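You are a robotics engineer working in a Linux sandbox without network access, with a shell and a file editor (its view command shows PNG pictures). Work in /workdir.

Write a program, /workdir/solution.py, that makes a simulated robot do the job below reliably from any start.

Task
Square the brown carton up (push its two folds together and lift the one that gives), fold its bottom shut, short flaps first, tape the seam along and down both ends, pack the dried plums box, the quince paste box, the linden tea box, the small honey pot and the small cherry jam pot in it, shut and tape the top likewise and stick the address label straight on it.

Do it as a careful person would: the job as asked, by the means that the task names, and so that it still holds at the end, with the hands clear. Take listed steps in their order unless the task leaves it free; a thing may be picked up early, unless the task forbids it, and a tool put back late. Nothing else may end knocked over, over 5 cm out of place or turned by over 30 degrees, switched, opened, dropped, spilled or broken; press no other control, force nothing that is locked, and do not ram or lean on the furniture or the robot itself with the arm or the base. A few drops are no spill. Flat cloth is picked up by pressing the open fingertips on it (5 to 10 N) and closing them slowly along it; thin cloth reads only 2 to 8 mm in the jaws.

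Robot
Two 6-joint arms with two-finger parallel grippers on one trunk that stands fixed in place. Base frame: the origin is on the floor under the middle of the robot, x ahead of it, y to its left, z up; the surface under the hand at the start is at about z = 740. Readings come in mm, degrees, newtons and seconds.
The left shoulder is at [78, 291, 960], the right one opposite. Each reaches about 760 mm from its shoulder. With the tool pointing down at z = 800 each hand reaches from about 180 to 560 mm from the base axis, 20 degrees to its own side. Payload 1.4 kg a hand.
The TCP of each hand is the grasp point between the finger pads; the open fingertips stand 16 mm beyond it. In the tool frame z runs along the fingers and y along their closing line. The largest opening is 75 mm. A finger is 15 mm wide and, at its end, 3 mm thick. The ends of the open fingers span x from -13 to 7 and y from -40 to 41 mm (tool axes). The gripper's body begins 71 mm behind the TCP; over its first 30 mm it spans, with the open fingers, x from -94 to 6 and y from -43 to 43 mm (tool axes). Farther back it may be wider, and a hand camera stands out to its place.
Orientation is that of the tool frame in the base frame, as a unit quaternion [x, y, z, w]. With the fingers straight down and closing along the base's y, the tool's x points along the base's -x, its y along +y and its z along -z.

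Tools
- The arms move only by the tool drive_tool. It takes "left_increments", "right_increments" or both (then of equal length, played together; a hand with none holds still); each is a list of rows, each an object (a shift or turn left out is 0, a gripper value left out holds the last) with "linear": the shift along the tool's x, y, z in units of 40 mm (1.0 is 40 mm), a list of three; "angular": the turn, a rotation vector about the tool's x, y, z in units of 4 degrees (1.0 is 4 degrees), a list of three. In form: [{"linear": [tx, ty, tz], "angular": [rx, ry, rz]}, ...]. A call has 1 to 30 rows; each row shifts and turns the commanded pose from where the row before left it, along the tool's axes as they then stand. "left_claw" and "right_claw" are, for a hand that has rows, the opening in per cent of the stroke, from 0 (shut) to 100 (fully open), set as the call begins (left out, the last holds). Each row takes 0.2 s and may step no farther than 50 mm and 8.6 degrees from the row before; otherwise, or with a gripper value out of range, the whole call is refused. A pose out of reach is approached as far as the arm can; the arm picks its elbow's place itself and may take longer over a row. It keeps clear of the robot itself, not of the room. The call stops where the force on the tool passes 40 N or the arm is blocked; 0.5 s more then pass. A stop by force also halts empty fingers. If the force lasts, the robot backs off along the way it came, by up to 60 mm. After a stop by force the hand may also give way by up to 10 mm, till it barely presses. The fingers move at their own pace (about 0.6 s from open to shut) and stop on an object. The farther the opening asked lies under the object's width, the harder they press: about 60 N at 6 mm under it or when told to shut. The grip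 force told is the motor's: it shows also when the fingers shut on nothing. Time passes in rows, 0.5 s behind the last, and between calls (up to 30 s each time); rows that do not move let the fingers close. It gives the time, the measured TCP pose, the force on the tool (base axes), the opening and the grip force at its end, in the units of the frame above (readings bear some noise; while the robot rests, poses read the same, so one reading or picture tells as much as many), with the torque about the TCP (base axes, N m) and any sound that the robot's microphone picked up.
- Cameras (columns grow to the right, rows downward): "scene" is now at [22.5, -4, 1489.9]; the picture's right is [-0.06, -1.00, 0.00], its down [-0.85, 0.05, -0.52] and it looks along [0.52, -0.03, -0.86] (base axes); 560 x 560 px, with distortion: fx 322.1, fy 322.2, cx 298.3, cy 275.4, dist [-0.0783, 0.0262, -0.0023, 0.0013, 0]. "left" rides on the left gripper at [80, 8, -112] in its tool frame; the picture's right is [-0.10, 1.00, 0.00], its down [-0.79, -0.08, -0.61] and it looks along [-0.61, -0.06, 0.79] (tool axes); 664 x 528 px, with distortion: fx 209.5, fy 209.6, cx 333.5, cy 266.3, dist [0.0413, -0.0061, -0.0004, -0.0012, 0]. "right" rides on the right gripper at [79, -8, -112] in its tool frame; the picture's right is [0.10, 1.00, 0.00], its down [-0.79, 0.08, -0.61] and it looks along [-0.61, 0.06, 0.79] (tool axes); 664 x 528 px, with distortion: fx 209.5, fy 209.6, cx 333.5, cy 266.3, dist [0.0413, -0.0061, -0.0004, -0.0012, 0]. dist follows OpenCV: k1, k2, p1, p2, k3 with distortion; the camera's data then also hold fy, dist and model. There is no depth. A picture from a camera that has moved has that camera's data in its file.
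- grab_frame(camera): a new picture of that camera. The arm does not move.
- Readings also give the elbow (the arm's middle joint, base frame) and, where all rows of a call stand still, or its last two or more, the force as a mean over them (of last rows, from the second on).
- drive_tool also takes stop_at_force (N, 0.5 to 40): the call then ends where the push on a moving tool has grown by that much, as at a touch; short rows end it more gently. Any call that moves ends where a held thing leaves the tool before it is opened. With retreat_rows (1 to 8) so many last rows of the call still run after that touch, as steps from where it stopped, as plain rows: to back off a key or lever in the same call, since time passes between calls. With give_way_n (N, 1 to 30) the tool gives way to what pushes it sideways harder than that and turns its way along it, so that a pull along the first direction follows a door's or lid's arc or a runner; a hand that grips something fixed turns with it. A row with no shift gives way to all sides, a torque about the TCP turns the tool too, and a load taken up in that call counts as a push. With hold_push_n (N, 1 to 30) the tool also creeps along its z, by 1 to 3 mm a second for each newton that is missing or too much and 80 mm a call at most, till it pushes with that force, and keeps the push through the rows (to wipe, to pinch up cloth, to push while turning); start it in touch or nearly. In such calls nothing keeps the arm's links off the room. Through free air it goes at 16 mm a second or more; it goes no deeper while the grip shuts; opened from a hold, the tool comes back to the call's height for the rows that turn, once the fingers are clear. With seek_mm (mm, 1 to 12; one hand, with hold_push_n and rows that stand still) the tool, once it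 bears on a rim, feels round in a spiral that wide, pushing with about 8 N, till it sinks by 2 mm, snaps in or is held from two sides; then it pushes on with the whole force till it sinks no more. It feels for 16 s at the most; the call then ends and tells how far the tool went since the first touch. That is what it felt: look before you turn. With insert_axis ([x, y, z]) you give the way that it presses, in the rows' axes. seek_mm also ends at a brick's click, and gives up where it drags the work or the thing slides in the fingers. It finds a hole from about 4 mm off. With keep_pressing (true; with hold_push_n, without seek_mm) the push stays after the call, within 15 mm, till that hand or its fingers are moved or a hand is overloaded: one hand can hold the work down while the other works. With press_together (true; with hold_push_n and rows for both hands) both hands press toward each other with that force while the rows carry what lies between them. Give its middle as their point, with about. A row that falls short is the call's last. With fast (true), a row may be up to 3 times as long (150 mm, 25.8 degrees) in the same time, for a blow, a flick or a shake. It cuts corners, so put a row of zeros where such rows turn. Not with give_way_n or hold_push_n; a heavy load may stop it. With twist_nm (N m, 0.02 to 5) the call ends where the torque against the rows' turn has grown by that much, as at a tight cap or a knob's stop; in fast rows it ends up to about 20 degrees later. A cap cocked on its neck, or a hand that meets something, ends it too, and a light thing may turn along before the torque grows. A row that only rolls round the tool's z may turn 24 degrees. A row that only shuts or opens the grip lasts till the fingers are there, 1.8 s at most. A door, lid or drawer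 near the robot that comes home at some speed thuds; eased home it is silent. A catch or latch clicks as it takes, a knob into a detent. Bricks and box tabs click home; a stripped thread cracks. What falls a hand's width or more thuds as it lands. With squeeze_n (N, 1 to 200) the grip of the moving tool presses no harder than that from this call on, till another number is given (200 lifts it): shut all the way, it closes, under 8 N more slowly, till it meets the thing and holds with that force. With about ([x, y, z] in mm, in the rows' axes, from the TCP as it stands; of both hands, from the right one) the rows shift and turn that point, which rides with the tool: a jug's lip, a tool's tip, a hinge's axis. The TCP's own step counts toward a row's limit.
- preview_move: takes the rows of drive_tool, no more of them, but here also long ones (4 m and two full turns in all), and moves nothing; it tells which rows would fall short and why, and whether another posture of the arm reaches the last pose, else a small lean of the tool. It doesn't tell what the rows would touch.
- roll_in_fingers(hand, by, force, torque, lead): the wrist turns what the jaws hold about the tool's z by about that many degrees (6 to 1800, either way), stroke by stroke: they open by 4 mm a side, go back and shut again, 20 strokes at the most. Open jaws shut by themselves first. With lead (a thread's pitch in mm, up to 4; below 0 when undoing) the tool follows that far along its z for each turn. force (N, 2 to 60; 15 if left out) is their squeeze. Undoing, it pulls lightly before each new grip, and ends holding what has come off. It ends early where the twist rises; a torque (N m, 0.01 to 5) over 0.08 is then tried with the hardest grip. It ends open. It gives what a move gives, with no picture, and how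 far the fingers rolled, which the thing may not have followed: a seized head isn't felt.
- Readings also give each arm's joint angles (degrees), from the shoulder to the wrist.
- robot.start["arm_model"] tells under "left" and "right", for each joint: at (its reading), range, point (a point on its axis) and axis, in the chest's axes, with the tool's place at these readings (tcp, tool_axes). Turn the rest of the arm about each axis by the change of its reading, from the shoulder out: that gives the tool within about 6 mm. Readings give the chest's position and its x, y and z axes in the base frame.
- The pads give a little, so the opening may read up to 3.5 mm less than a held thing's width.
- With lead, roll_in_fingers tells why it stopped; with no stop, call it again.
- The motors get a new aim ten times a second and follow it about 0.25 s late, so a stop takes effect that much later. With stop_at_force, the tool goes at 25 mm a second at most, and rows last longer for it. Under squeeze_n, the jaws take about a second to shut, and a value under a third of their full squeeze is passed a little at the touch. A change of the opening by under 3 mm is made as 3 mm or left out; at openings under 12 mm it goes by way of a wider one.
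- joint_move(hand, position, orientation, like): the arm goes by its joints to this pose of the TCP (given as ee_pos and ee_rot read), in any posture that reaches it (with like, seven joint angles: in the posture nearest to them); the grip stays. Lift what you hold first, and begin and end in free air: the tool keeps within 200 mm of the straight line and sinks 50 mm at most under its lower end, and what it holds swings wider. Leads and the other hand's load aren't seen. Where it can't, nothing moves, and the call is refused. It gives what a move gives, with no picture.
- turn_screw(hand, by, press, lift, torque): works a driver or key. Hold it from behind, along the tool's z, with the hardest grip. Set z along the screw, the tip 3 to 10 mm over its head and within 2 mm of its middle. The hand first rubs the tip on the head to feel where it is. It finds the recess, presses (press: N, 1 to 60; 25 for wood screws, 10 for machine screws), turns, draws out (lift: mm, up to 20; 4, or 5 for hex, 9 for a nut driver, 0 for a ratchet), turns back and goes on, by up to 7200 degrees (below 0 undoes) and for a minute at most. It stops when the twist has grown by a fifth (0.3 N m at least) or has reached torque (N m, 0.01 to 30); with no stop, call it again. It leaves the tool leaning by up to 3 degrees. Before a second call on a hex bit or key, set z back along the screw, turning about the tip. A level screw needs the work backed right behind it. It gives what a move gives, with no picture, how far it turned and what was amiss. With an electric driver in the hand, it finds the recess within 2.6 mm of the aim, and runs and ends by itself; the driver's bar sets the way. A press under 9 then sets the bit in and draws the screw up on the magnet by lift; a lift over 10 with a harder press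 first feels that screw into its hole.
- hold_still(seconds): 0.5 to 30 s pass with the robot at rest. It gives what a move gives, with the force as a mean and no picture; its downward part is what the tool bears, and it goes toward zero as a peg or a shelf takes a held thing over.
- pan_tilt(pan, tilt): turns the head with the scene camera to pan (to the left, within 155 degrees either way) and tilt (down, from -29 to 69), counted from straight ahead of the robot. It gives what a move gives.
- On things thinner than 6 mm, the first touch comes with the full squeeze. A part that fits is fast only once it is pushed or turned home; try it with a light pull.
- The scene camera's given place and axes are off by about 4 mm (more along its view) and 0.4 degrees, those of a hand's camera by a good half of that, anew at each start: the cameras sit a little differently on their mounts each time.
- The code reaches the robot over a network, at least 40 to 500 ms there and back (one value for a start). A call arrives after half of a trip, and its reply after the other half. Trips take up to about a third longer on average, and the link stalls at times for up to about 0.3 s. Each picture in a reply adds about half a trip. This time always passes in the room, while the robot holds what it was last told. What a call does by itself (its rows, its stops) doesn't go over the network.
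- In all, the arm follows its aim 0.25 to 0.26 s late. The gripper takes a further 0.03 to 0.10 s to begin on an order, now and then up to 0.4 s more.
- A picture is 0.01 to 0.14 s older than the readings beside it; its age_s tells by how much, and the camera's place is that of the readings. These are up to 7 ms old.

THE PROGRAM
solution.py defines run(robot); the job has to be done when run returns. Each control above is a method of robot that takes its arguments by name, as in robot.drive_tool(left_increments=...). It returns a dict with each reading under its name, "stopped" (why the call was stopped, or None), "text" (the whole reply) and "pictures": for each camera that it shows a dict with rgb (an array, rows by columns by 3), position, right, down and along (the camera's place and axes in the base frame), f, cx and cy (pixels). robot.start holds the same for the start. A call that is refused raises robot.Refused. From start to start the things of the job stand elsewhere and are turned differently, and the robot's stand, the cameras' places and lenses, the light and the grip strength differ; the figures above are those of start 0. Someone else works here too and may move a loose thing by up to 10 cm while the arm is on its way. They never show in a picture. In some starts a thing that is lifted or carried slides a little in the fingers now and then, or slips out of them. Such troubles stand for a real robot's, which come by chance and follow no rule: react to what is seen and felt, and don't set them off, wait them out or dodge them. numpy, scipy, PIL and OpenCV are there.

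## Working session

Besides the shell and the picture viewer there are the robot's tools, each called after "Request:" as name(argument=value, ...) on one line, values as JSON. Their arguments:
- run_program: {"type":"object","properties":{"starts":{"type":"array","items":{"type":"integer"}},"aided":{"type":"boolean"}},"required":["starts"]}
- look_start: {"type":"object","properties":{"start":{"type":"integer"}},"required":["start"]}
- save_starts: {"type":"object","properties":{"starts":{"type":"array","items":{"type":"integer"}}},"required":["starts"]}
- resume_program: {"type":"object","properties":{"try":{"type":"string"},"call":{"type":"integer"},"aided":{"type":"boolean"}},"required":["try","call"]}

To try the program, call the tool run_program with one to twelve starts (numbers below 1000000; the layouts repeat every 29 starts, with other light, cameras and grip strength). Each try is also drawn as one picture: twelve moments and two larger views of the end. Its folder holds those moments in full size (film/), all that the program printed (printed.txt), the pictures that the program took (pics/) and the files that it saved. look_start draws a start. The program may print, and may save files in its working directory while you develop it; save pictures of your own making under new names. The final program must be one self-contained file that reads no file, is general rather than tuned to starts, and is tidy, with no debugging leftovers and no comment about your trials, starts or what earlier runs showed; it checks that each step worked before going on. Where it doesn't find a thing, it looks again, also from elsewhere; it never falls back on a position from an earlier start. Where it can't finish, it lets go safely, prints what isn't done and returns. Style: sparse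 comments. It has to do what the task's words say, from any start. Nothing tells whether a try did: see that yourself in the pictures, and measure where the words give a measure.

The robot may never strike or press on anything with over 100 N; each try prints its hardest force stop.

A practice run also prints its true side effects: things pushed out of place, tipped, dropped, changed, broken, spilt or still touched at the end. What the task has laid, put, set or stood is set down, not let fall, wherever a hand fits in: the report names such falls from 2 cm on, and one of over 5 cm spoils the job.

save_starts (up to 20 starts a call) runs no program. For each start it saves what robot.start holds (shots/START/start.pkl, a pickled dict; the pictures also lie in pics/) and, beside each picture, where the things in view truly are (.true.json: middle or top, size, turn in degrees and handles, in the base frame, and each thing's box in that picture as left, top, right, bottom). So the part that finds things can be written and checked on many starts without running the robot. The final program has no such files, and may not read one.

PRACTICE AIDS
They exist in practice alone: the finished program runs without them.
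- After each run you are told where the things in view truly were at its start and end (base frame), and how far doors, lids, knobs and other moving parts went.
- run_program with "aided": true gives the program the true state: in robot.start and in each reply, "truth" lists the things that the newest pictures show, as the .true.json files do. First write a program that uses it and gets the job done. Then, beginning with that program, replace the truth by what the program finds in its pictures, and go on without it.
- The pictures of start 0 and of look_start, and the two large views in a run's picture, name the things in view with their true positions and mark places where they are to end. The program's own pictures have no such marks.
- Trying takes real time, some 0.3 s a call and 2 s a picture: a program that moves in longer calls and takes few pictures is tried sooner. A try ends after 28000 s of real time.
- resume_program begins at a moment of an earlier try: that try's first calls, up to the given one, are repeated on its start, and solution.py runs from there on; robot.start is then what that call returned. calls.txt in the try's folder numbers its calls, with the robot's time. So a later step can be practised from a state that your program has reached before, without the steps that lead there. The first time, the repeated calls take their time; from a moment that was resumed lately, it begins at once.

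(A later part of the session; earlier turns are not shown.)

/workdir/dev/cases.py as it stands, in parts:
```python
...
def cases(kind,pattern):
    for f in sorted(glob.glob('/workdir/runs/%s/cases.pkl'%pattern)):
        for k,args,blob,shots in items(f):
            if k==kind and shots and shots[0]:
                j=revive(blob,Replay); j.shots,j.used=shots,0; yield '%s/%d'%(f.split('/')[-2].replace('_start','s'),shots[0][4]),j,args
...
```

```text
truly, at the end (base frame, mm): dried plums box middle [321.0, 350.0, 758.0], turned -89.0 degrees; brown carton inside top [399.0, 70.0, 818.0], turned -112.0 degrees; quince paste box middle [578.0, 412.0, 765.0], turned -117.0 degrees; linden tea box middle [401.0, 542.0, 760.0], turned 60.0 degrees; small honey pot middle [635.0, -436.0, 761.0], turned -166.0 degrees; small cherry jam pot middle [338.0, -526.0, 761.0], turned 69.0 degrees; address label middle [464.0, 301.0, 815.0], turned -65.0 degrees; label feeder middle [488.0, 312.0, 777.0], turned -65.0 degrees; brown carton left wall middle [453.0, 86.0, 748.0], turned to 2.0 degrees (shut 90.0, open 0.0); brown carton left bottom flap middle [374.0, 118.0, 748.0], turned to 0.0 degrees (shut 90.0, open 0.0); brown carton left top flap middle [532.0, 55.0, 748.0], turned to 0.0 degrees (shut 90.0, open 0.0); leaflet middle [729.0, 74.0, 873.0], turned -105.0 degrees; brown carton front bottom flap middle [358.0, 87.0, 742.0], turned to 0.0 degrees (shut 90.0, open 0.0); brown carton front top flap middle [523.0, 21.0, 742.0], turned to 0.0 degrees (shut 90.0, open 0.0)
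truly, parts that move: brown carton right wall turns from 90 (shut) to 0 (open) degrees: 2 at the start, 2 to 2 on the way, 2 at the end; brown carton right top flap turns from 90 (shut) to 0 (open) degrees: -0 at the start, -0 to -0 on the way, -0 at the end; brown carton right bottom flap turns from 90 (shut) to 0 (open) degrees: -0 at the start, -0 to -0 on the way, -0 at the end; brown carton back wall turns from 90 (shut) to 0 (open) degrees: 178 at the start, 178 to 178 on the way, 178 at the end; brown carton back top flap turns from 90 (shut) to 0 (open) degrees: 0 at the start, 0 to 0 on the way, 0 at the end; brown carton back bottom flap turns from 90 (shut) to 0 (open) degrees: 0 at the start, 0 to 0 on the way, 0 at the end; brown carton left wall turns from 90 (shut) to 0 (open) degrees: 2 at the start, 2 to 2 on the way, 2 at the end; brown carton left top flap turns from 90 (shut) to 0 (open) degrees: 0 at the start, 0 to 0 on the way, 0 at the end
GAVE UP at move the quince paste box out of the way; troubles 6; sim 410 s, real 449 s

start 5: the program ran to its end; ended at 2141 s after 1221 calls; force stops 3, the hardest at 42 N; side effects: sk parcel left top is still touched; sk parcel right top is still touched; picture: runs/093_start5/film.png
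truly, at the start (base frame, mm): brown carton middle [498.0, 47.0, 742.0], turned -92.0 degrees; dried plums box middle [448.0, 500.0, 758.0], turned -7.0 degrees; brown carton inside top [453.0, 49.0, 818.0], turned -92.0 degrees; quince paste box middle [471.0, 289.0, 754.0], turned 47.0 degrees; linden tea box middle [710.0, 478.0, 760.0], turned 44.0 degrees; small honey pot middle [500.0, -443.0, 761.0], turned 52.0 degrees; small cherry jam pot middle [714.0, -96.0, 761.0], turned -95.0 degrees; address label middle [587.0, 280.0, 815.0], turned -95.0 degrees; brown carton right bottom flap middle [408.0, -135.0, 744.0], turned to -0.0 degrees (shut 90.0, open 0.0); brown carton back bottom flap middle [405.0, -100.0, 751.0], turned to 0.0 degrees (shut 90.0, open 0.0); red tape gun middle [614.0, -301.0, 769.0], turned -2.0 degrees; brown carton back wall middle [494.0, -102.0, 751.0], turned to 178.0 degrees (shut 90.0, open 0.0)
truly, at the end (base frame, mm): brown carton middle [498.0, 4.0, 792.0], turned -89.0 degrees; dried plums box middle [464.0, -52.0, 765.0], turned -90.0 degrees; quince paste box middle [405.0, -6.0, 802.0], turned -88.0 degrees; small honey pot middle [464.0, 31.0, 768.0], turned -156.0 degrees; address label middle [587.0, 280.0, 815.0], turned -95.0 degrees; brown carton right top flap middle [423.0, -108.0, 877.0], turned to 2.5 degrees (shut 90.0, open 0.0); brown carton left top flap middle [420.0, 112.0, 877.0], turned to 2.4 degrees (shut 90.0, open 0.0); brown carton right wall middle [423.0, -110.0, 792.0], turned to 89.7 degrees (shut 90.0, open 0.0); brown carton left wall middle [420.0, 114.0, 792.0], turned to 89.7 degrees (shut 90.0, open 0.0); brown carton back top flap middle [348.0, 1.0, 881.0], turned to 5.7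 degrees (shut 90.0, open 0.0); brown carton front top flap middle [498.0, 4.0, 881.0], turned to -0.0 degrees (shut 90.0, open 0.0); brown carton right bottom flap middle [422.0, -72.0, 745.0], turned to 89.7 degrees (shut 90.0, open 0.0); brown carton left bottom flap middle [420.0, 76.0, 745.0], turned to 89.7 degrees (shut 90.0, open 0.0); brown carton back wall middle [345.0, 1.0, 792.0], turned to 90.3 degrees (shut 90.0, open 0.0); brown carton front bottom flap middle [460.0, 3.0, 742.0], turned to 90.0 degrees (shut 90.0, open 0.0); label feeder middle [613.0, 278.0, 777.0], turned -95.0 degrees
truly, parts that move: brown carton right bottom flap turns from 90 (shut) to 0 (open) degrees: -0 at the start, -0 to 143.8 on the way, 89.7 at the end; brown carton back bottom flap turns from 90 (shut) to 0 (open) degrees: 0 at the start, -17.9 to 90.3 on the way, 90.1 at the end; brown carton back wall turns from 90 (shut) to 0 (open) degrees: 178 at the start, 45 to 178 on the way, 90.3 at the end; brown carton left bottom flap turns from 90 (shut) to 0 (open) degrees: 0 at the start, 0 to 145.2 on the way, 89.7 at the end; brown carton front bottom flap turns from 90 (shut) to 0 (open) degrees: 0 at the start, -1.9 to 90.3 on the way, 90 at the end; brown carton left wall turns from 90 (shut) to 0 (open) degrees: 2 at the start, 2 to 135 on the way, 89.7 at the end; brown carton left top flap turns from 90 (shut) to 0 (open) degrees: 0 at the start, 0 to 2.4 on the way, 2.4 at the end; brown carton front top flap turns from 90 (shut) to 0 (open) degrees: 0 at the start, -1.8 to 2.6 on the way, -0 at the end
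GAVE UP at fold the short flaps of the top; troubles 6; sim 2140 s, real 2739 s

start 13: the program ran to its end; ended at 381 s after 222 calls; force stops 4, the hardest at 49 N; side effects: none; picture: runs/093_start13/film.png
truly, at the start (base frame, mm): brown carton middle [315.0, 115.0, 742.0], turned -6.0 degrees; dried plums box middle [590.0, 415.0, 758.0], turned 67.0 degrees; brown carton inside top [310.0, 71.0, 818.0], turned -6.0 degrees; quince paste box middle [294.0, 310.0, 754.0], turned -41.0 degrees; linden tea box middle [307.0, 414.0, 760.0], turned 170.0 degrees; small honey pot middle [464.0, -412.0, 761.0], turned -76.0 degrees; small cherry jam pot middle [349.0, -470.0, 761.0], turned -148.0 degrees; address label middle [427.0, 347.0, 815.0], turned -117.0 degrees; red tape gun middle [354.0, -221.0, 769.0], turned 6.0 degrees; label feeder middle [450.0, 336.0, 777.0], turned -117.0 degrees; brown carton left top flap middle [289.0, 203.0, 748.0], turned to 0.0 degrees (shut 90.0, open 0.0); brown carton front top flap middle [324.0, 203.0, 742.0], turned to 0.0 degrees (shut 90.0, open 0.0)
truly, at the end (base frame, mm): brown carton middle [315.0, 115.0, 742.0], turned -6.0 degrees; dried plums box middle [590.0, 415.0, 758.0], turned 67.0 degrees; brown carton inside top [310.0, 71.0, 818.0], turned -6.0 degrees; quince paste box middle [299.0, 314.0, 754.0], turned -46.0 degrees; linden tea box middle [307.0, 414.0, 760.0], turned 170.0 degrees; small honey pot middle [464.0, -412.0, 761.0], turned -76.0 degrees; small cherry jam pot middle [349.0, -470.0, 761.0], turned -148.0 degrees; address label middle [427.0, 347.0, 815.0], turned -117.0 degrees; brown carton left top flap middle [289.0, 203.0, 748.0], turned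 to 0.0 degrees (shut 90.0, open 0.0); brown carton front top flap middle [324.0, 203.0, 742.0], turned to 0.0 degrees (shut 90.0, open 0.0); label feeder middle [450.0, 336.0, 777.0], turned -117.0 degrees; brown carton left wall middle [280.0, 119.0, 748.0], turned to 2.0 degrees (shut 90.0, open 0.0); brown carton back top flap middle [473.0, 187.0, 751.0], turned to 0.0 degrees (shut 90.0, open 0.0); brown carton right top flap middle [508.0, 179.0, 744.0], turned to -0.0 degrees (shut 90.0, open 0.0); brown carton back wall middle [464.0, 99.0, 751.0], turned to 178.0 degrees (shut 90.0, open 0.0); brown carton left bottom flap middle [271.0, 34.0, 748.0], turned to 0.0 degrees (shut 90.0, open 0.0)
truly, parts that move: brown carton left top flap turns from 90 (shut) to 0 (open) degrees: 0 at the start, 0 to 0 on the way, 0 at the end; brown carton front top flap turns from 90 (shut) to 0 (open) degrees: 0 at the start, 0 to 0 on the way, 0 at the end; brown carton left wall turns from 90 (shut) to 0 (open) degrees: 2 at the start, 2 to 2 on the way, 2 at the end; brown carton back top flap turns from 90 (shut) to 0 (open) degrees: 0 at the start, 0 to 0 on the way, 0 at the end; brown carton back wall turns from 90 (shut) to 0 (open) degrees: 178 at the start, 178 to 178 on the way, 178 at the end; brown carton left bottom flap turns from 90 (shut) to 0 (open) degrees: 0 at the start, 0 to 0 on the way, 0 at the end; brown carton front bottom flap turns from 90 (shut) to 0 (open) degrees: 0 at the start, 0 to 0 on the way, 0 at the end; brown carton right top flap turns from 90 (shut) to 0 (open) degrees: -0 at the start, -0 to -0 on the way, -0 at the end
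GAVE UP at move the quince paste box out of the way; troubles 6; sim 379 s, real 372 s
```

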